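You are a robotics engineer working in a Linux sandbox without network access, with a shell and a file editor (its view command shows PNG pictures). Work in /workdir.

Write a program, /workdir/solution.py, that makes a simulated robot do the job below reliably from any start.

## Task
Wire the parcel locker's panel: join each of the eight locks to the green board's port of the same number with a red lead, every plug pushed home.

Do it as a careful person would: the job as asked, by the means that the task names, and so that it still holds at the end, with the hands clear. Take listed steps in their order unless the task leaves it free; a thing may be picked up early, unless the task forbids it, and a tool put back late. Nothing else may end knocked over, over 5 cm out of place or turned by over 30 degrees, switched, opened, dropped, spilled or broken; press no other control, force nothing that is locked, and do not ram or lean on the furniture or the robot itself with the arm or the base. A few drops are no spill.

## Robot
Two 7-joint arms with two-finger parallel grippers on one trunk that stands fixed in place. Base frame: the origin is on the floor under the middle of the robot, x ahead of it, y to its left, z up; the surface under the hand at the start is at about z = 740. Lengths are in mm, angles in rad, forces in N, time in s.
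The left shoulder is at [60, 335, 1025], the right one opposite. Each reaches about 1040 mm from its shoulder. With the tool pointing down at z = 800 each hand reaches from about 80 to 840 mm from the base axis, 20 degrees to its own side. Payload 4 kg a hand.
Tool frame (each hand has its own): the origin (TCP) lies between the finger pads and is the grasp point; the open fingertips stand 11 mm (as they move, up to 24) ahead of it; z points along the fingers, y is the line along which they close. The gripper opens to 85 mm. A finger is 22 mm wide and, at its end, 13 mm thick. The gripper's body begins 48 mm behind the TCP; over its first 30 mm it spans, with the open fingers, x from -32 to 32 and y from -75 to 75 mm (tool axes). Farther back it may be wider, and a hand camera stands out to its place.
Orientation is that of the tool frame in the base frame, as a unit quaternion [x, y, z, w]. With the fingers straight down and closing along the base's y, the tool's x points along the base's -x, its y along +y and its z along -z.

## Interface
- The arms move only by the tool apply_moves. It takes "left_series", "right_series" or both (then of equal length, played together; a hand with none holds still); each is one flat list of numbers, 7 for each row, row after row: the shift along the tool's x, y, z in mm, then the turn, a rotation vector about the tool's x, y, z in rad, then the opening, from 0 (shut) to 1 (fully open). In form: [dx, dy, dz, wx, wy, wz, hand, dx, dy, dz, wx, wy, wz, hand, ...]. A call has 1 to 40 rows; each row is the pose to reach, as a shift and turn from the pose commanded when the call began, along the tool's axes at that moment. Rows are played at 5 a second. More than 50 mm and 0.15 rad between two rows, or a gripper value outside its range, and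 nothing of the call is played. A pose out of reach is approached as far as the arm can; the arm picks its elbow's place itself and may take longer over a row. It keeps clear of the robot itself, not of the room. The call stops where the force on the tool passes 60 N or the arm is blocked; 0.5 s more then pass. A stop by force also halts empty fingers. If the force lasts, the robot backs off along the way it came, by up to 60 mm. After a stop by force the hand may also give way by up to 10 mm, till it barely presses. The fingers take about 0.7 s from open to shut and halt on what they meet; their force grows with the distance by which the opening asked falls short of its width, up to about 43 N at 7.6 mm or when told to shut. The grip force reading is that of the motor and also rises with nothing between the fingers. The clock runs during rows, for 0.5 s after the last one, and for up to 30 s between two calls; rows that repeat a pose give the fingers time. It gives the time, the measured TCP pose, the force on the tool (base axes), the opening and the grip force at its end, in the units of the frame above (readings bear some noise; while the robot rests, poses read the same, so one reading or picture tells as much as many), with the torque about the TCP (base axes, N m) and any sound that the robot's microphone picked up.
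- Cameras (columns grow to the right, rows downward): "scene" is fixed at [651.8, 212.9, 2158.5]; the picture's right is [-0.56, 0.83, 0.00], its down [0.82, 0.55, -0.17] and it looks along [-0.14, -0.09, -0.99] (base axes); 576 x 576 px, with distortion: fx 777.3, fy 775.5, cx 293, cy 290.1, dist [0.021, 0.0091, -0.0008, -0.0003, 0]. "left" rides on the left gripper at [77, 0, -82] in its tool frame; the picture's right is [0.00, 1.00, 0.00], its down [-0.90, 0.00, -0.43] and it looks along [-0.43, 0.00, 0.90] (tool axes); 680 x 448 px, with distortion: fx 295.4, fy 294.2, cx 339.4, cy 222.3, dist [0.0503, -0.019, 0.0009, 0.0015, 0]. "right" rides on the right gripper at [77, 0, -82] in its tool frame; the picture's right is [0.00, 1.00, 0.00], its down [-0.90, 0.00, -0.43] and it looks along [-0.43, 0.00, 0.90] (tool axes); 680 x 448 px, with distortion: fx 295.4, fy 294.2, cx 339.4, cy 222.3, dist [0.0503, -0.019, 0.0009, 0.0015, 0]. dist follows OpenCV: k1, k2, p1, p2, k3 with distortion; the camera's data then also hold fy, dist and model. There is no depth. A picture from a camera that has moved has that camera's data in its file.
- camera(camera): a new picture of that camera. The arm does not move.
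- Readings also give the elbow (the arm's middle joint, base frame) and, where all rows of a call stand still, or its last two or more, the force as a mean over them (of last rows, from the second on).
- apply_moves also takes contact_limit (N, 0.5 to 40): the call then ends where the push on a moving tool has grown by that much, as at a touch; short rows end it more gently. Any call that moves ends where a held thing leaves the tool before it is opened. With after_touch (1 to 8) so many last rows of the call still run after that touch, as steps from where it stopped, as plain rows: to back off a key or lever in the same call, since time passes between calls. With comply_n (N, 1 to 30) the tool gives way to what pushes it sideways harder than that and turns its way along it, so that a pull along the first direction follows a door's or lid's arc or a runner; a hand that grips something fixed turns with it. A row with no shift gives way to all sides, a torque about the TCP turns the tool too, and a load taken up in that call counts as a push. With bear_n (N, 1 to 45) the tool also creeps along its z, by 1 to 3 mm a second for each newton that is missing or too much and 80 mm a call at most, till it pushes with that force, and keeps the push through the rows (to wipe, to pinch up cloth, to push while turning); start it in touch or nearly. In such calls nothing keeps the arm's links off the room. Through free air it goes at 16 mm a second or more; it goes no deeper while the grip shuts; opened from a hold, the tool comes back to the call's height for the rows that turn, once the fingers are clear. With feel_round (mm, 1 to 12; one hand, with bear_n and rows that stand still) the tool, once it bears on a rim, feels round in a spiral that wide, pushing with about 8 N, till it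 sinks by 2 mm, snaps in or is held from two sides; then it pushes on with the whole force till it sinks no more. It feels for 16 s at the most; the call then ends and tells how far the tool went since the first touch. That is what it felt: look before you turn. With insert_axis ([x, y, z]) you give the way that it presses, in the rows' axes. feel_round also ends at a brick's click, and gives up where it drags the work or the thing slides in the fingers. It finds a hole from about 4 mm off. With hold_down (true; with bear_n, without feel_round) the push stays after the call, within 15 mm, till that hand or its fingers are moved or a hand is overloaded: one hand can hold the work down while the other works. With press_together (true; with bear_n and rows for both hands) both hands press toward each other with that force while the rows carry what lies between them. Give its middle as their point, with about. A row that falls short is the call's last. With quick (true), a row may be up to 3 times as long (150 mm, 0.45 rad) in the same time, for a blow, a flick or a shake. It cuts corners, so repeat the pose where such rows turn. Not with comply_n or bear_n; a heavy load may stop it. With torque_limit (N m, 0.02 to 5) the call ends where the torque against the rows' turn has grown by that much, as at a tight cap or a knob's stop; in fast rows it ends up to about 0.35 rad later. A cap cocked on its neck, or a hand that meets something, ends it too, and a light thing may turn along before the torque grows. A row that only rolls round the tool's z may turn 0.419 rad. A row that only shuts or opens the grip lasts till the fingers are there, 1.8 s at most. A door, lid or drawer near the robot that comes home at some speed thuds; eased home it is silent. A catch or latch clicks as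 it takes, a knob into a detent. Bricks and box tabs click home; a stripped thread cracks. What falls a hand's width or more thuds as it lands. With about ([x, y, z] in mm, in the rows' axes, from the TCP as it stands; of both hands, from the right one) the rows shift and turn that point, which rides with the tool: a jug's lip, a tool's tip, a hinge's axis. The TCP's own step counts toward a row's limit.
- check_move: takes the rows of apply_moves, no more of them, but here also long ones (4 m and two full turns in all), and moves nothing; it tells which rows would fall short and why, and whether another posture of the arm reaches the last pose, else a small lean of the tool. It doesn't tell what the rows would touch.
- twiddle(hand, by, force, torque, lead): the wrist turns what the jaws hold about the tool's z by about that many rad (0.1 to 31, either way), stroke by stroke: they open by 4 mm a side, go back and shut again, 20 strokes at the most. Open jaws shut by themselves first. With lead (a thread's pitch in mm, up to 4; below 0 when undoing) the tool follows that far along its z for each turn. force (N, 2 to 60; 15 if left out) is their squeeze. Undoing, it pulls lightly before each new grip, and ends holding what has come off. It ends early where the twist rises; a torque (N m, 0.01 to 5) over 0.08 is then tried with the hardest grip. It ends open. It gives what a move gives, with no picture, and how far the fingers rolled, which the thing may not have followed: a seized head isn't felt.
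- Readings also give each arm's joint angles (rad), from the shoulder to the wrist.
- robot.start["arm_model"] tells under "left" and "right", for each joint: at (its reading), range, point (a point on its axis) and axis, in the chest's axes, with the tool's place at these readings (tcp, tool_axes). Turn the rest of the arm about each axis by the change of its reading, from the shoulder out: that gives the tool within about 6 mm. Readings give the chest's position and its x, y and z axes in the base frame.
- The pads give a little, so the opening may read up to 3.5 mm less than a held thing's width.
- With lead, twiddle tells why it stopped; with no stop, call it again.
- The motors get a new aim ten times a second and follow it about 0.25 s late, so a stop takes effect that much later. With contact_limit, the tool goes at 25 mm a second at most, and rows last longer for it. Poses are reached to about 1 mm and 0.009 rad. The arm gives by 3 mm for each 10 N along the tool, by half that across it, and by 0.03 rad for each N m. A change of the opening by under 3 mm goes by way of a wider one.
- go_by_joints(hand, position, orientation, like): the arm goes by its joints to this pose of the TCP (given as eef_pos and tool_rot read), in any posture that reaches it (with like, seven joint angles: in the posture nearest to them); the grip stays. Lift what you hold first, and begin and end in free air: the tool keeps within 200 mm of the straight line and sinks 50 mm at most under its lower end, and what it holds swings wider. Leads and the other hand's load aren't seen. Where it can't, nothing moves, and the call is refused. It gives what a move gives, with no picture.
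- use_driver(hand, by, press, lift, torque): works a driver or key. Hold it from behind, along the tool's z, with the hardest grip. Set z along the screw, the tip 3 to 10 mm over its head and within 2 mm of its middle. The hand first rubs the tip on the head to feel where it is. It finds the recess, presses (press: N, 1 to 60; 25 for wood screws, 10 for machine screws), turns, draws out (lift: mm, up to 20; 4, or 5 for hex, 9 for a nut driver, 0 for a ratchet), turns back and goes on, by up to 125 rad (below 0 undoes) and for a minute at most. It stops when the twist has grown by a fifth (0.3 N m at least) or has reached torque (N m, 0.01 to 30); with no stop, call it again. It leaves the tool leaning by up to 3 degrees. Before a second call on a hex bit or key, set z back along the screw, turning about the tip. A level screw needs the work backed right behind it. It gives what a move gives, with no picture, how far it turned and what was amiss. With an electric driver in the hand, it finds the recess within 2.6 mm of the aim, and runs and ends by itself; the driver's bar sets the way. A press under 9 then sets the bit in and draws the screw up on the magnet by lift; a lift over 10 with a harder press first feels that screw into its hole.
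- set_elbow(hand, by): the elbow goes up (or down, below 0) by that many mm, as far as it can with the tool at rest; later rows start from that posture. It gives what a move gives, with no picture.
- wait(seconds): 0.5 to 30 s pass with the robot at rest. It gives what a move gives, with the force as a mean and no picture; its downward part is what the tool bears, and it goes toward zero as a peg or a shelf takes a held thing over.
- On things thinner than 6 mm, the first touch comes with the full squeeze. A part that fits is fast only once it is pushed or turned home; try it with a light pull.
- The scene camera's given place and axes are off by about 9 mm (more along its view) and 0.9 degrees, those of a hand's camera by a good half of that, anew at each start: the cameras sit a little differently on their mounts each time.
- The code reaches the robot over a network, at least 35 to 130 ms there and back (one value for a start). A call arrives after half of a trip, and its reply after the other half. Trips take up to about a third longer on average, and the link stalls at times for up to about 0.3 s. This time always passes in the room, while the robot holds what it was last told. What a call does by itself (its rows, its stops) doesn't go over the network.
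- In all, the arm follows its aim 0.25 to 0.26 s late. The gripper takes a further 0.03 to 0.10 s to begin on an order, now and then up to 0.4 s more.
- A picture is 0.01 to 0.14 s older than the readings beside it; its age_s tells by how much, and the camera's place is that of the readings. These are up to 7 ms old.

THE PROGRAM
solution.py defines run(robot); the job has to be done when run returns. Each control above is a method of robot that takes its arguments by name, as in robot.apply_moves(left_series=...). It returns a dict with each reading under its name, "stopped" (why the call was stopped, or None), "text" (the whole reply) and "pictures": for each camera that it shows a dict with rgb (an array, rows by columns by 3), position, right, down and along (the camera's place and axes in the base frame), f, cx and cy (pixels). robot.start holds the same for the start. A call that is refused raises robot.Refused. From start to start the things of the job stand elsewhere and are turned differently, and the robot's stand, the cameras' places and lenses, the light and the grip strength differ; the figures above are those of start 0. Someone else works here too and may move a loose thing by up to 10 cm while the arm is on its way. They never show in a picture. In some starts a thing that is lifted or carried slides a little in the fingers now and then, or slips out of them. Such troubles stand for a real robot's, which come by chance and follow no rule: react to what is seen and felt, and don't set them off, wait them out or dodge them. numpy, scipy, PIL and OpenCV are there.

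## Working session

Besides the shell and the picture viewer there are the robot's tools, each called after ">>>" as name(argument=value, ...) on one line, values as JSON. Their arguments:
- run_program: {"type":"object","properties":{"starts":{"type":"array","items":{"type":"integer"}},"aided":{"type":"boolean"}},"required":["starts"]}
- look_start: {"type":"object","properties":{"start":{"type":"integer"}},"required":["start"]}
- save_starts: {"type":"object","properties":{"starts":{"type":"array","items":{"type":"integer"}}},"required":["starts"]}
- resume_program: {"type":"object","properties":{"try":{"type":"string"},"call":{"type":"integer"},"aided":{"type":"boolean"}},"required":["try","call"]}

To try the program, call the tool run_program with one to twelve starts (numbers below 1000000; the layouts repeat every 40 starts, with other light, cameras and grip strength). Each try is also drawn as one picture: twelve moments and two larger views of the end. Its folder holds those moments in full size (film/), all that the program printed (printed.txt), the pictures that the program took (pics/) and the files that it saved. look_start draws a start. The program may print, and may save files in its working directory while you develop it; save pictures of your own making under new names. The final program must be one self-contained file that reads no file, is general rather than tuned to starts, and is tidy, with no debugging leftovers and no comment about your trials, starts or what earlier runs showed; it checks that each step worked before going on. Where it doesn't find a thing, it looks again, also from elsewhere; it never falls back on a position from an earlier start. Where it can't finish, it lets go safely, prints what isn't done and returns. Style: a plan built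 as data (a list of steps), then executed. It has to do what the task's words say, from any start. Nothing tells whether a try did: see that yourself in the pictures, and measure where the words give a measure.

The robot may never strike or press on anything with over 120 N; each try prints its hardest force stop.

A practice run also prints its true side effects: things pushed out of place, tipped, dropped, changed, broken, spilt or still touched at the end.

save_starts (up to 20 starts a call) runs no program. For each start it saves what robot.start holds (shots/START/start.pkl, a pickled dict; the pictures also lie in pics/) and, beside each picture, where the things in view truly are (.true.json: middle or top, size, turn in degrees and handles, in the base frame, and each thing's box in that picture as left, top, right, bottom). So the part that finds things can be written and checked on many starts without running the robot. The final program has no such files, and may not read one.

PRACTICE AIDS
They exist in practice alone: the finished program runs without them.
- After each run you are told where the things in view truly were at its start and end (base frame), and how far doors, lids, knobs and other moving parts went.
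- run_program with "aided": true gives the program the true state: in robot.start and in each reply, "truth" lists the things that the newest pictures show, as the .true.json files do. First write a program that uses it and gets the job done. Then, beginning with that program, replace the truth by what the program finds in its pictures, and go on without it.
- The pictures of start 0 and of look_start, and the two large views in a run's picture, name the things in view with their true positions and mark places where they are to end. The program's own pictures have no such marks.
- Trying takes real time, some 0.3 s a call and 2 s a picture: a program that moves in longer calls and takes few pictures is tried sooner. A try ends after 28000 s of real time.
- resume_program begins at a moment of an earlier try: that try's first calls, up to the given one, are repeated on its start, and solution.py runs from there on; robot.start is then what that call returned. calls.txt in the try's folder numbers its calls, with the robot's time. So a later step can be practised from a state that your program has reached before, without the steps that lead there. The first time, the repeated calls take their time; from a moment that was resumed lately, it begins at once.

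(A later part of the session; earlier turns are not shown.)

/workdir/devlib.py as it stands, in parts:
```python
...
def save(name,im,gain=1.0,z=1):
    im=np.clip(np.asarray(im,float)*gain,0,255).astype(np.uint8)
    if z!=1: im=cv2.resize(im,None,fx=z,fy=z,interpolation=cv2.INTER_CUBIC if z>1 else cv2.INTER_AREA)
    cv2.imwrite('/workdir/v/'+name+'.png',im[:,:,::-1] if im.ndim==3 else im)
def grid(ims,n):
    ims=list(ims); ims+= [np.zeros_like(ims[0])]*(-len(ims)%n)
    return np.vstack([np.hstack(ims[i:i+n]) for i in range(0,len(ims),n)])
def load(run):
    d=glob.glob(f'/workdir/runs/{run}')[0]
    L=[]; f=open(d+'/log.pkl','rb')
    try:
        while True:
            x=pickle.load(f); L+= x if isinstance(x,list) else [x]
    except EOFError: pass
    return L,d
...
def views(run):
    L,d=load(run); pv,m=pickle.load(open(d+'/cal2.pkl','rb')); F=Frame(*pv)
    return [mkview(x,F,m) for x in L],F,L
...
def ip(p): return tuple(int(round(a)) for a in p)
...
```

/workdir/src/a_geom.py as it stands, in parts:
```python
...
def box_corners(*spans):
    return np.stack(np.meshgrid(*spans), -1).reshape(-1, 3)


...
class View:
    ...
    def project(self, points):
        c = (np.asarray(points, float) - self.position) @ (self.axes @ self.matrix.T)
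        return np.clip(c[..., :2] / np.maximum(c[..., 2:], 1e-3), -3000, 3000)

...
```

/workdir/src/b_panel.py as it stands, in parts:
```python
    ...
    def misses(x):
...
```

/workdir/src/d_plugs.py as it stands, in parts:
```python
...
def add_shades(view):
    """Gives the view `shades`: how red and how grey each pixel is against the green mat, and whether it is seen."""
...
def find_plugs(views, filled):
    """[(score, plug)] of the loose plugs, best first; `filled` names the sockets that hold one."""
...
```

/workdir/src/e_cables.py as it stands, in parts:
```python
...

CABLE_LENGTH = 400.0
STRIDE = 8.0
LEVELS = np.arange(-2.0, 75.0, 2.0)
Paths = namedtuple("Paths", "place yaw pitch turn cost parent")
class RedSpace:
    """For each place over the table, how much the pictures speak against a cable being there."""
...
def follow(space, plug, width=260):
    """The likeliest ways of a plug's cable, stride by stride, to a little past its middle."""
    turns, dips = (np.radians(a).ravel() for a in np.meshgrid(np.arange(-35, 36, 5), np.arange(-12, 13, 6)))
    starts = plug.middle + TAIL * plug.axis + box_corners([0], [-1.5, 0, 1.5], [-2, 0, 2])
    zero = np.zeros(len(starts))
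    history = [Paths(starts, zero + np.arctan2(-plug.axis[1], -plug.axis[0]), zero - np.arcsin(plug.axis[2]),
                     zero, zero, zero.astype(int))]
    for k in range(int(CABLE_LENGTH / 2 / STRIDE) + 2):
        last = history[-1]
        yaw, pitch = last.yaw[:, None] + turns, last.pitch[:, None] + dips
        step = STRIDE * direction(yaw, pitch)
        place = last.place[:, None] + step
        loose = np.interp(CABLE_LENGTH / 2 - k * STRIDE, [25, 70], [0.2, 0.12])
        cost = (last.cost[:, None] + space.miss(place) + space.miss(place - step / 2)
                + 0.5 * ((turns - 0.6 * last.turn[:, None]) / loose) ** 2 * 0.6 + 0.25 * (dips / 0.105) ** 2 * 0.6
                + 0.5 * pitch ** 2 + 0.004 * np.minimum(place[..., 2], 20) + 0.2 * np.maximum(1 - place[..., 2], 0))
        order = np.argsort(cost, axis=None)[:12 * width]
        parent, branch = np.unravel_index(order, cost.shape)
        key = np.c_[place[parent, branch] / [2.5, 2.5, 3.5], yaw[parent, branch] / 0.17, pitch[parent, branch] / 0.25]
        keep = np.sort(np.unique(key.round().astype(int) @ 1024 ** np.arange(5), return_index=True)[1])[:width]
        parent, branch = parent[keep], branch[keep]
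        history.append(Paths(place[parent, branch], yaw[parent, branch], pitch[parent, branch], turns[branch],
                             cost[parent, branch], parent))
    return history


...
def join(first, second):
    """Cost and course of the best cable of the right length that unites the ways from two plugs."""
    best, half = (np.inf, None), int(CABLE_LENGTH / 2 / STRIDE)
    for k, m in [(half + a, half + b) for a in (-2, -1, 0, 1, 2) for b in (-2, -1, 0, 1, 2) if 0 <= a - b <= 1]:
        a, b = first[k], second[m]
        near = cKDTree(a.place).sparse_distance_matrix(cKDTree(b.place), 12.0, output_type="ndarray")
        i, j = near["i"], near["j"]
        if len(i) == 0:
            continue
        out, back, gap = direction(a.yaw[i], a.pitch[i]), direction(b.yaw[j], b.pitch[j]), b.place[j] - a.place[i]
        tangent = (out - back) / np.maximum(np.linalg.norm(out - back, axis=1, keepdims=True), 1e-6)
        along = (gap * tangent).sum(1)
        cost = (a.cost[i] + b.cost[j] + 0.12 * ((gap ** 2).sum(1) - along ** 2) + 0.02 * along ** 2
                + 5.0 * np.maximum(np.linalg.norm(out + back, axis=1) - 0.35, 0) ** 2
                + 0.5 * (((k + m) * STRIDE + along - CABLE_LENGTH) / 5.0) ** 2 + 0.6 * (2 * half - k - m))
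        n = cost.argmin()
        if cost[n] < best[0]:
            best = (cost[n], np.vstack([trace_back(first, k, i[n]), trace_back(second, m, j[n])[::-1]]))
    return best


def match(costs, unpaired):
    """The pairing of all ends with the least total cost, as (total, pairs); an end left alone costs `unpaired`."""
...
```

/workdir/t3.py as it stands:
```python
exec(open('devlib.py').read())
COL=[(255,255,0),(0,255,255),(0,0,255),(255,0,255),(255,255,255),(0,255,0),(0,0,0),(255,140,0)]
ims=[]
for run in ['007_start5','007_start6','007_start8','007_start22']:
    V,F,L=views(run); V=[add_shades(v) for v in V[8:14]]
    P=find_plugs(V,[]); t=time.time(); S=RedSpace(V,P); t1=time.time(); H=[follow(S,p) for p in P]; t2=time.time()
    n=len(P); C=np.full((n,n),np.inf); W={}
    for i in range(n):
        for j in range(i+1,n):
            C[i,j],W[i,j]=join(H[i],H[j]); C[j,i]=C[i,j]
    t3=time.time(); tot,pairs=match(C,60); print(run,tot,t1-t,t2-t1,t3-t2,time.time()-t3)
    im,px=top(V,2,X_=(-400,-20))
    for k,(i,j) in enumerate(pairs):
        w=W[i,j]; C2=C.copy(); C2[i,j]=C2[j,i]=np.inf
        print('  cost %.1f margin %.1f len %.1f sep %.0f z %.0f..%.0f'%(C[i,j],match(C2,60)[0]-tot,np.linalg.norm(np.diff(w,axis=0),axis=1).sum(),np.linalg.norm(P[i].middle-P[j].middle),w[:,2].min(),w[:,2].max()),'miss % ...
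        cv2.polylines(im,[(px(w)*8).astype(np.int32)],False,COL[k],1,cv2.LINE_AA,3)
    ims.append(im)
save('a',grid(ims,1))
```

View /workdir/v/a.png

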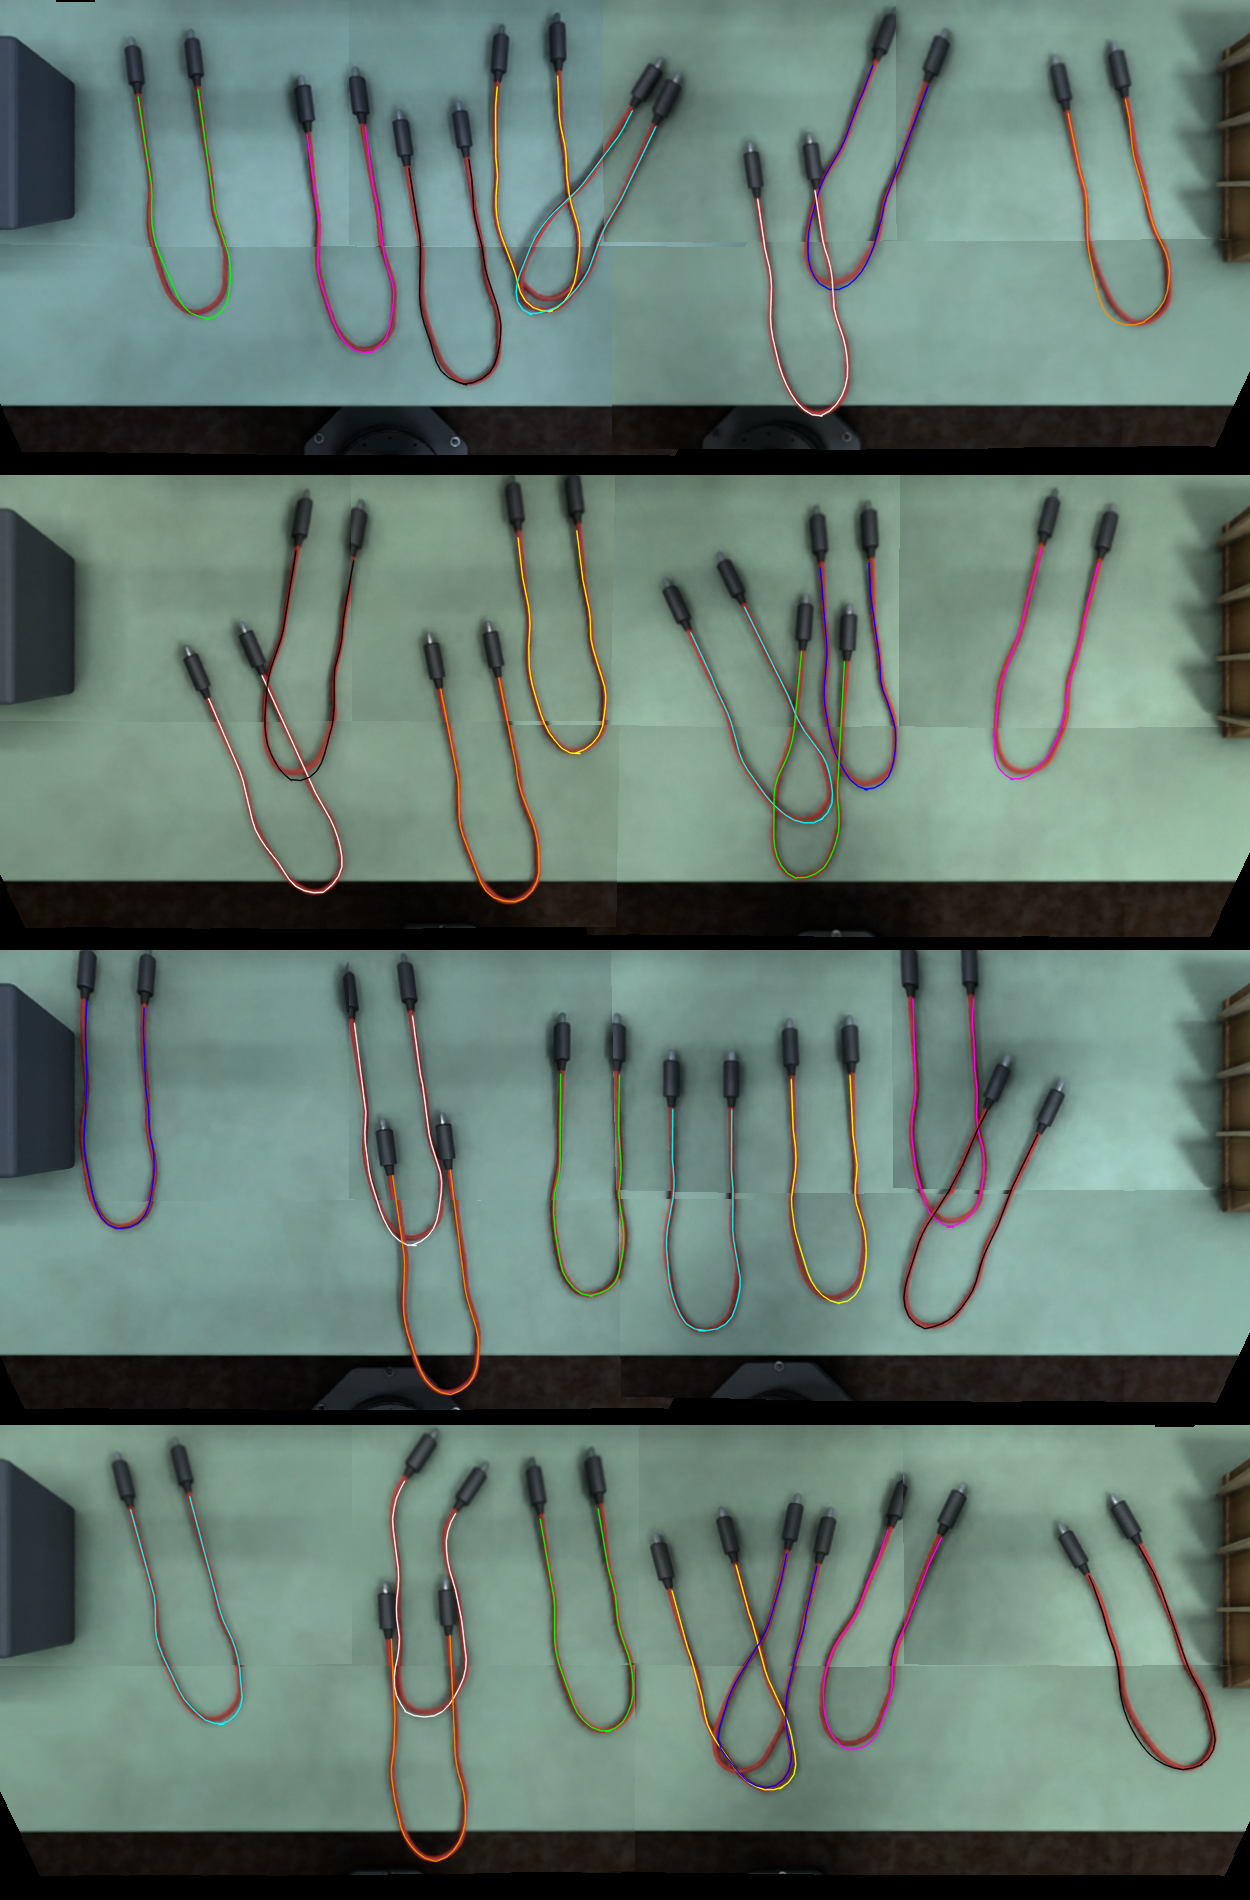

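```bash
cd /workdir; cat > t4.py <<'EOF'
exec(open('devlib.py').read())
# length of isolated leads from the skeleton of the top view
from scipy import interpolate
for run in ['007_start5','007_start8']:
    V,F,L=views(run); V=[add_shades(v) for v in V[8:14]]
    P=find_plugs(V,[]); S=RedSpace(V,P)
    S.misses[...,5:]=np.maximum(S.misses[...,5:],100)
    for CABLE_LENGTH in (352.,368.,384.):
        H=[follow(S,p) for p in P]; n=len(P); C=np.full((n,n),np.inf); W={}
        for i in range(n):
            for j in range(i+1,n):
                C[i,j],W[i,j]=join(H[i],H[j]); C[j,i]=C[i,j]
        tot,pairs=match(C,60); out=[]
        for i,j in pairs:
            w=W[i,j]; d=np.diff(w,axis=0); m=np.argmax(abs(np.linalg.norm(d,axis=1)-8)); l=np.linalg.norm(d,axis=1); l[m]*=np.sign(d[m]@d[m-1]); out.append(l.sum())
        print(CABLE_LENGTH,tot,np.array(out).round())
EOF
python3 t4.py
```

```text
352.0 206.61354228203 [378. 361. 364. 380. 378. 380. 380. 380.]
368.0 136.37567608485702 [378. 362. 380. 381. 380. 381. 380. 380.]
384.0 122.70385975568999 [380. 380. 380. 382. 382. 385. 383. 383.]
352.0 218.95919274635358 [381. 380. 380. 349. 379. 379. 380. 378.]
368.0 140.27748225315742 [381. 381. 381. 382. 381. 380. 381. 378.]
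384.0 123.90371518462534 [381. 382. 382. 384. 382. 380. 382. 382.]
```

```bash
cd /workdir; python3 - <<'EOF'
s=open('src/e_cables.py').read()
s=s.replace("CABLE_LENGTH = 400.0\nSTRIDE = 8.0\n","CABLE_LENGTH = 380.0\nHALF_WAY = 24\nSTRIDE = CABLE_LENGTH / 2 / HALF_WAY\n")
s=s.replace("range(int(CABLE_LENGTH / 2 / STRIDE) + 2)","range(HALF_WAY + 1)")
s=s.replace("""    best, half = (np.inf, None), int(CABLE_LENGTH / 2 / STRIDE)
    for k, m in [(half + a, half + b) for a in (-2, -1, 0, 1, 2) for b in (-2, -1, 0, 1, 2) if 0 <= a - b <= 1]:
""","""    best = (np.inf, None)
    for k, m in HALF_WAY + np.array([(-1, -1), (0, -1), (-1, 0), (0, 0), (1, 0), (0, 1), (1, 1)]):
""").replace("/ 5.0) ** 2 + 0.6 * (2 * half - k - m))","/ 4.0) ** 2 + 0.3 * (2 * HALF_WAY - k - m))")
open('src/e_cables.py','w').write(s)
EOF
python3 t3.py | awk '{print $1,$2,$3,$4}' | tr '\n' ';'
cat > t4.py <<'EOF'
exec(open('devlib.py').read())
L,d=load('005_start0'); print(len(L)); 
for x in L: print(x['hand'],x['reply']['left_eef_pos'],x['reply']['left_opening'],[k for k in x['reply'] if not k.startswith(('left','right'))])
save('a',grid([x['picture']['rgb'][150:400,220:460] for x in L if x['reply'][x['hand']+'_opening']<20][:4],4),1.8,2)
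EOF
python3 t4.py
```

```text
007_start5 123.7337309277709 2.985659122467041 3.1937716007232666;cost 10.9 margin 4.8;cost 11.0 margin 4.8;cost 13.3 margin 106.7;cost 16.5 margin 103.5;cost 21.5 margin 98.5;cost 15.2 margin 104.8;cost 19.2 margin 100.8;cost 16.2 margin 103.8;007_start6 130.15758691088215 3.0061254501342773 3.3305869102478027;cost 11.4 margin 108.6;cost 18.7 margin 101.3;cost 16.0 margin 104.0;cost 12.3 margin 107.7;cost 20.0 margin 100.0;cost 19.2 margin 100.8;cost 12.5 margin 107.5;cost 20.1 margin 99.9;007_start8 124.59275024807405 2.8453831672668457 2.5090250968933105;cost 19.2 margin 100.8;cost 13.2 margin 106.8;cost 16.5 margin 103.5;cost 15.4 margin 104.6;cost 14.7 margin 105.3;cost 8.1 margin 111.9;cost 18.1 margin 101.9;cost 19.4 margin 100.6;007_start22 134.6256391691157 2.7405083179473877 2.5715575218200684;cost 15.4 margin 104.3;cost 16.7 margin 103.3;cost 17.1 margin 102.9;cost 17.8 margin 102.2;cost 22.5 margin 97.5;cost 7.7 margin 112.3;cost 16.6 margin 103.4;cost 20.8 margin 99.2;8
right [496.6, 171.5, 906.0] 85.4 ['stopped', 'text', 'time', 'chest position', 'chest axes']
right [496.4, 171.7, 906.4] 85.4 ['stopped', 'text', 'time', 'chest position', 'chest axes']
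right [496.4, 171.7, 906.4] 85.4 ['stopped', 'text', 'time', 'chest position', 'chest axes']
right [496.4, 171.7, 906.4] 85.4 ['stopped', 'text', 'time', 'chest position', 'chest axes']
left [496.4, 171.7, 906.4] 85.4 ['stopped', 'text', 'time', 'chest position', 'chest axes']
right [496.2, 171.6, 906.5] 85.4 ['stopped', 'text', 'time', 'chest position', 'chest axes', 'heard']
left [496.2, 171.6, 906.5] 85.4 ['stopped', 'text', 'time', 'chest position', 'chest axes', 'heard']
right [496.4, 171.7, 906.4] 85.4 ['stopped', 'text', 'time', 'chest position', 'chest axes']
```

View /workdir/v/a.png

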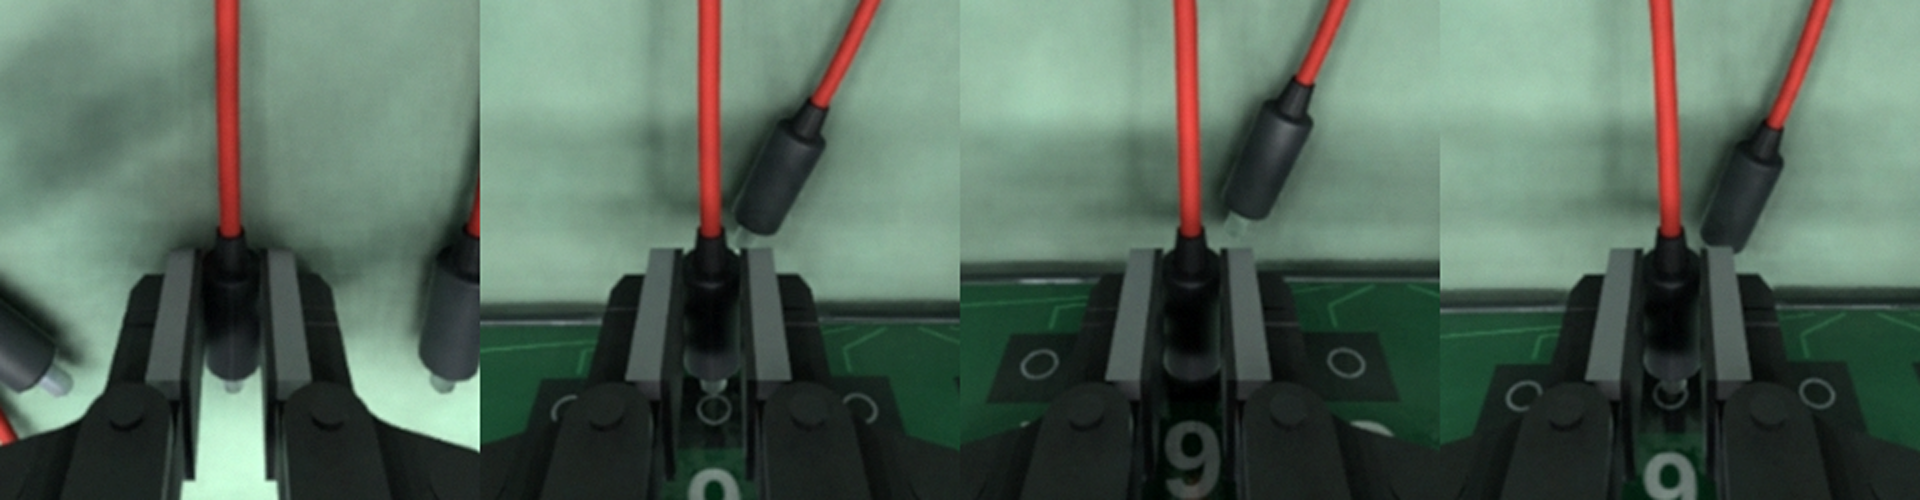

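```bash
cd /workdir; cat > t4.py <<'EOF'
exec(open('devlib.py').read())
ims=[]
for run in ['007_start5','007_start22']:
    V,F,L=views(run)
    for k in (8,12,11,13):
        v=V[k]; im=np.clip(v.rgb*1.5,0,255).astype(np.uint8).copy()
        for b in ([(-196,-50),(440,640),(0,78)],[(-205,-45),(-700,-474),(0,112)]):
            c=box_corners(*b); p=v.project(c)
            for i in range(8):
                for j in range(i):
                    if (c[i]!=c[j]).sum()==1: cv2.line(im,ip(p[i]),ip(p[j]),(255,255,0),1)
        ims.append(im[:400,400:] if k in(8,12) else im[:400,:280])
save('a',grid(ims,4),z=1.3)
EOF
python3 t4.py
```

```text
(no output)
```

View /workdir/v/a.png

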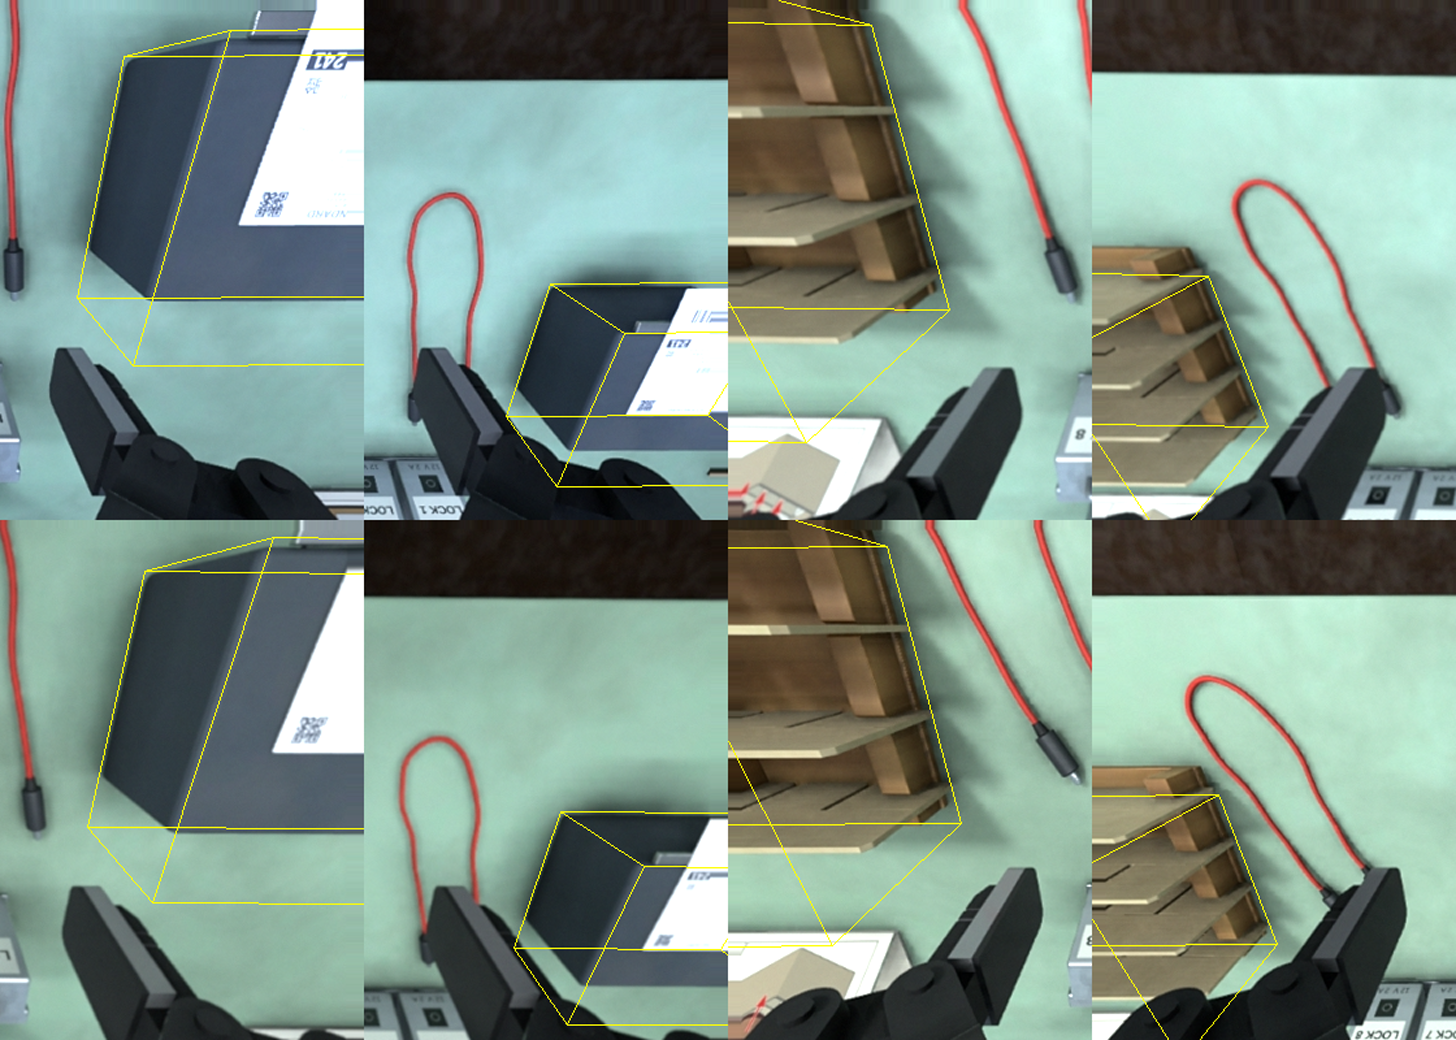

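```bash
cd /workdir; df -h . | tail -1; ls runs/007_start5/pics | head -8; du -sh runs/007_start5/pics; python3 - <<'EOF'
exec(open('devlib.py').read())
L,d=load('005_start0'); print([x['reply'].get('heard') for x in L]); print(L[5]['reply']['text'][-300:])
st=pickle.load(open('shots/8/start.pkl','rb')); print(st['right_joint angles'],st['left_joint angles']); print(st['arm_model']['right'])
EOF
grep -h "stopped\|>>" runs/005_start0/printed.txt | cut -c1-260 | head; grep -h "F \[" runs/005_start0/printed.txt | cut -c1-220 | sed -n 12,34p
```

```text
/dev/vda        252G  1.7G   80G   3% /
000_left.json
000_left.png
000_right.json
000_right.png
000_scene.json
000_scene.png
003_left.json
003_left.png
6.1M	runs/007_start5/pics
[None, None, None, None, None, 'snap', 'snap', None]
7
right_joint angles: [0.387, 0.901, -0.353, 1.361, 0.412, 0.89, 2.276]
right_elbow: [365.2, -210.9, 1288.8]
right joints allow a turn about the tool's z of: [6.283, -1.047]
chest position: [-0.1, -0.1, 1024.9]
chest axes: [[1.0, 0.0, 0.0002], [0.0, 1.0, 0.0001], [-0.0002, -0.0001, 1.0]]
heard: snap
[2.005, -0.489, 1.164, 1.52, 0.459, 1.803, 2.367] [0.696, 0.234, -0.017, 1.272, 0.003, 1.634, 2.428]
{'at': [2.00486, -0.48799, 1.16396, 1.52053, 0.45832, 1.80223, 2.36649], 'range': [[-3.05433, 3.05433], [-2.19911, 2.19911], [-3.05433, 3.05433], [0.03491, 2.53073], [-3.05433, 3.05433], [-2.04204, 2.04204], [-3.05433, 3.05433]], 'point': [[60.0, -330.0, -128.4], [64.9, -327.7, 0.0], [112.1, -414.6, 185.8], [149.2, -500.4, 374.4], [289.6, -354.9, 425.0], [363.1, -282.6, 449.3], [363.1, -282.4, 281.9]], 'axis': [[0.0, 0.0, 1.0], [-0.9073, -0.4205, 0.0], [-0.1972, 0.4254, -0.8832], [-0.7001, 0.5695, 0.4306], [-0.6953, -0.6811, -0.2297], [-0.6998, 0.7144, 0.0], [-0.0002, -0.0001, 1.0]], 'slides': [False, False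, False, False, False, False, False], 'tcp': [363.1, -282.4, 139.8], 'tool_axes': [[-1.0, 0.0, -0.0002], [0.0, 1.0, 0.0001], [0.0002, 0.0001, -1.0]]}
   >> ['left hand out of reach, approached as far as the arm can: row 11 (row 11: joint 6, 7 at its end (1 is at the shoulder); short by 7.0 mm and 0.035 rad)']
   >> ['heard: snap']
   >> ['heard: pop']
t=20.7 r [554.5 -20.6 795.6] err [-4.5  0.3 -0.3] rot [ 0. 11. -4.] F [-7.8 -3.6  1.5] open 13.1 42.7 q [ 0.4  0.9 -0.3  1.4  0.4  0.9  2.3] 
t=22.2 r [555.  -20.5 795.6] err [-5.5  0.4 -0.3] rot [-2. 11. -6.] F [-9.2 -4.6  2. ] open 13.1 42.6 q [ 0.4  0.9 -0.3  1.4  0.4  0.9  2.3] 
t=23.6 r [555.3 -20.7 795.9] err [-6.7  0.2 -0. ] rot [-2. 13. -4.] F [-9.5 -3.9  2.9] open 13.1 43.3 q [ 0.4  0.9 -0.4  1.4  0.4  0.9  2.3] 
t=25.1 r [558.4 -20.9 795.8] err [-5.1  0.  -0.1] rot [ 0. 11. -4.] F [-8.1 -2.8  1.9] open 13.1 42.7 q [ 0.4  0.9 -0.4  1.4  0.4  0.9  2.3] 
t=26.9 r [558.3 -21.  795.6] err [-1.2 -0.1 -0.3] rot [ 2.  5. -4.] F [-2.3 -2.7 -0.7] open 13.1 42.6 q [ 0.4  0.9 -0.3  1.4  0.4  0.9  2.3] 
t=28.3 r [558.3 -21.  795.6] err [ 0.8 -0.1 -0.3] rot [ 4.  3. -6.] F [ 2.4 -0.4 -3.1] open 13.1 43.3 q [ 0.4  0.9 -0.3  1.4  0.4  0.9  2.3] 
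t=29.8 r [558.2 -21.  795.5] err [ 1.7 -0.1 -0.4] rot [ 4.  1. -6.] F [ 5.1  0.  -3.6] open 13.1 43.0 q [ 0.4  0.9 -0.3  1.4  0.4  0.9  2.3] 
t=31.2 r [558.2 -21.  795.5] err [ 2.7 -0.1 -0.4] rot [ 4. -3. -6.] F [ 6.9  0.5 -5.3] open 13.1 42.5 q [ 0.4  0.9 -0.3  1.4  0.4  0.9  2.3] 
t=32.7 r [558.1 -21.  795.4] err [ 3.6 -0.1 -0.5] rot [ 4. -3. -4.] F [ 7.3  0.1 -4.1] open 13.1 42.8 q [ 0.4  0.9 -0.3  1.4  0.4  0.9  2.3] 
t=34.1 r [557.9 -21.  795.4] err [ 4.4 -0.1 -0.5] rot [ 4. -3. -6.] F [ 8.3 -0.8 -4.4] open 13.1 42.7 q [ 0.4  0.9 -0.3  1.4  0.4  0.9  2.3] 
t=35.6 r [556.4 -20.9 795.5] err [ 3.9  0.  -0.4] rot [ 4. -3. -6.] F [ 7.2 -0.4 -5.4] open 13.1 42.8 q [ 0.4  0.9 -0.3  1.4  0.4  0.9  2.3] 
t=37.1 r [549.7 -20.7 795.7] err [-0.8  0.2 -0.2] rot [ 4.  3. -4.] F [ 0.4  0.1 -0.2] open 13.1 43.1 q [ 0.4  0.9 -0.3  1.4  0.4  0.9  2.3] 
t=38.6 r [546.9 -20.1 796.5] err [-0.6  0.8  0.6] rot [ 4.  3. -4.] F [ 0.6  0.2 -0.6] open 13.1 42.4 q [ 0.4  0.9 -0.3  1.4  0.4  0.9  2.2] 
```

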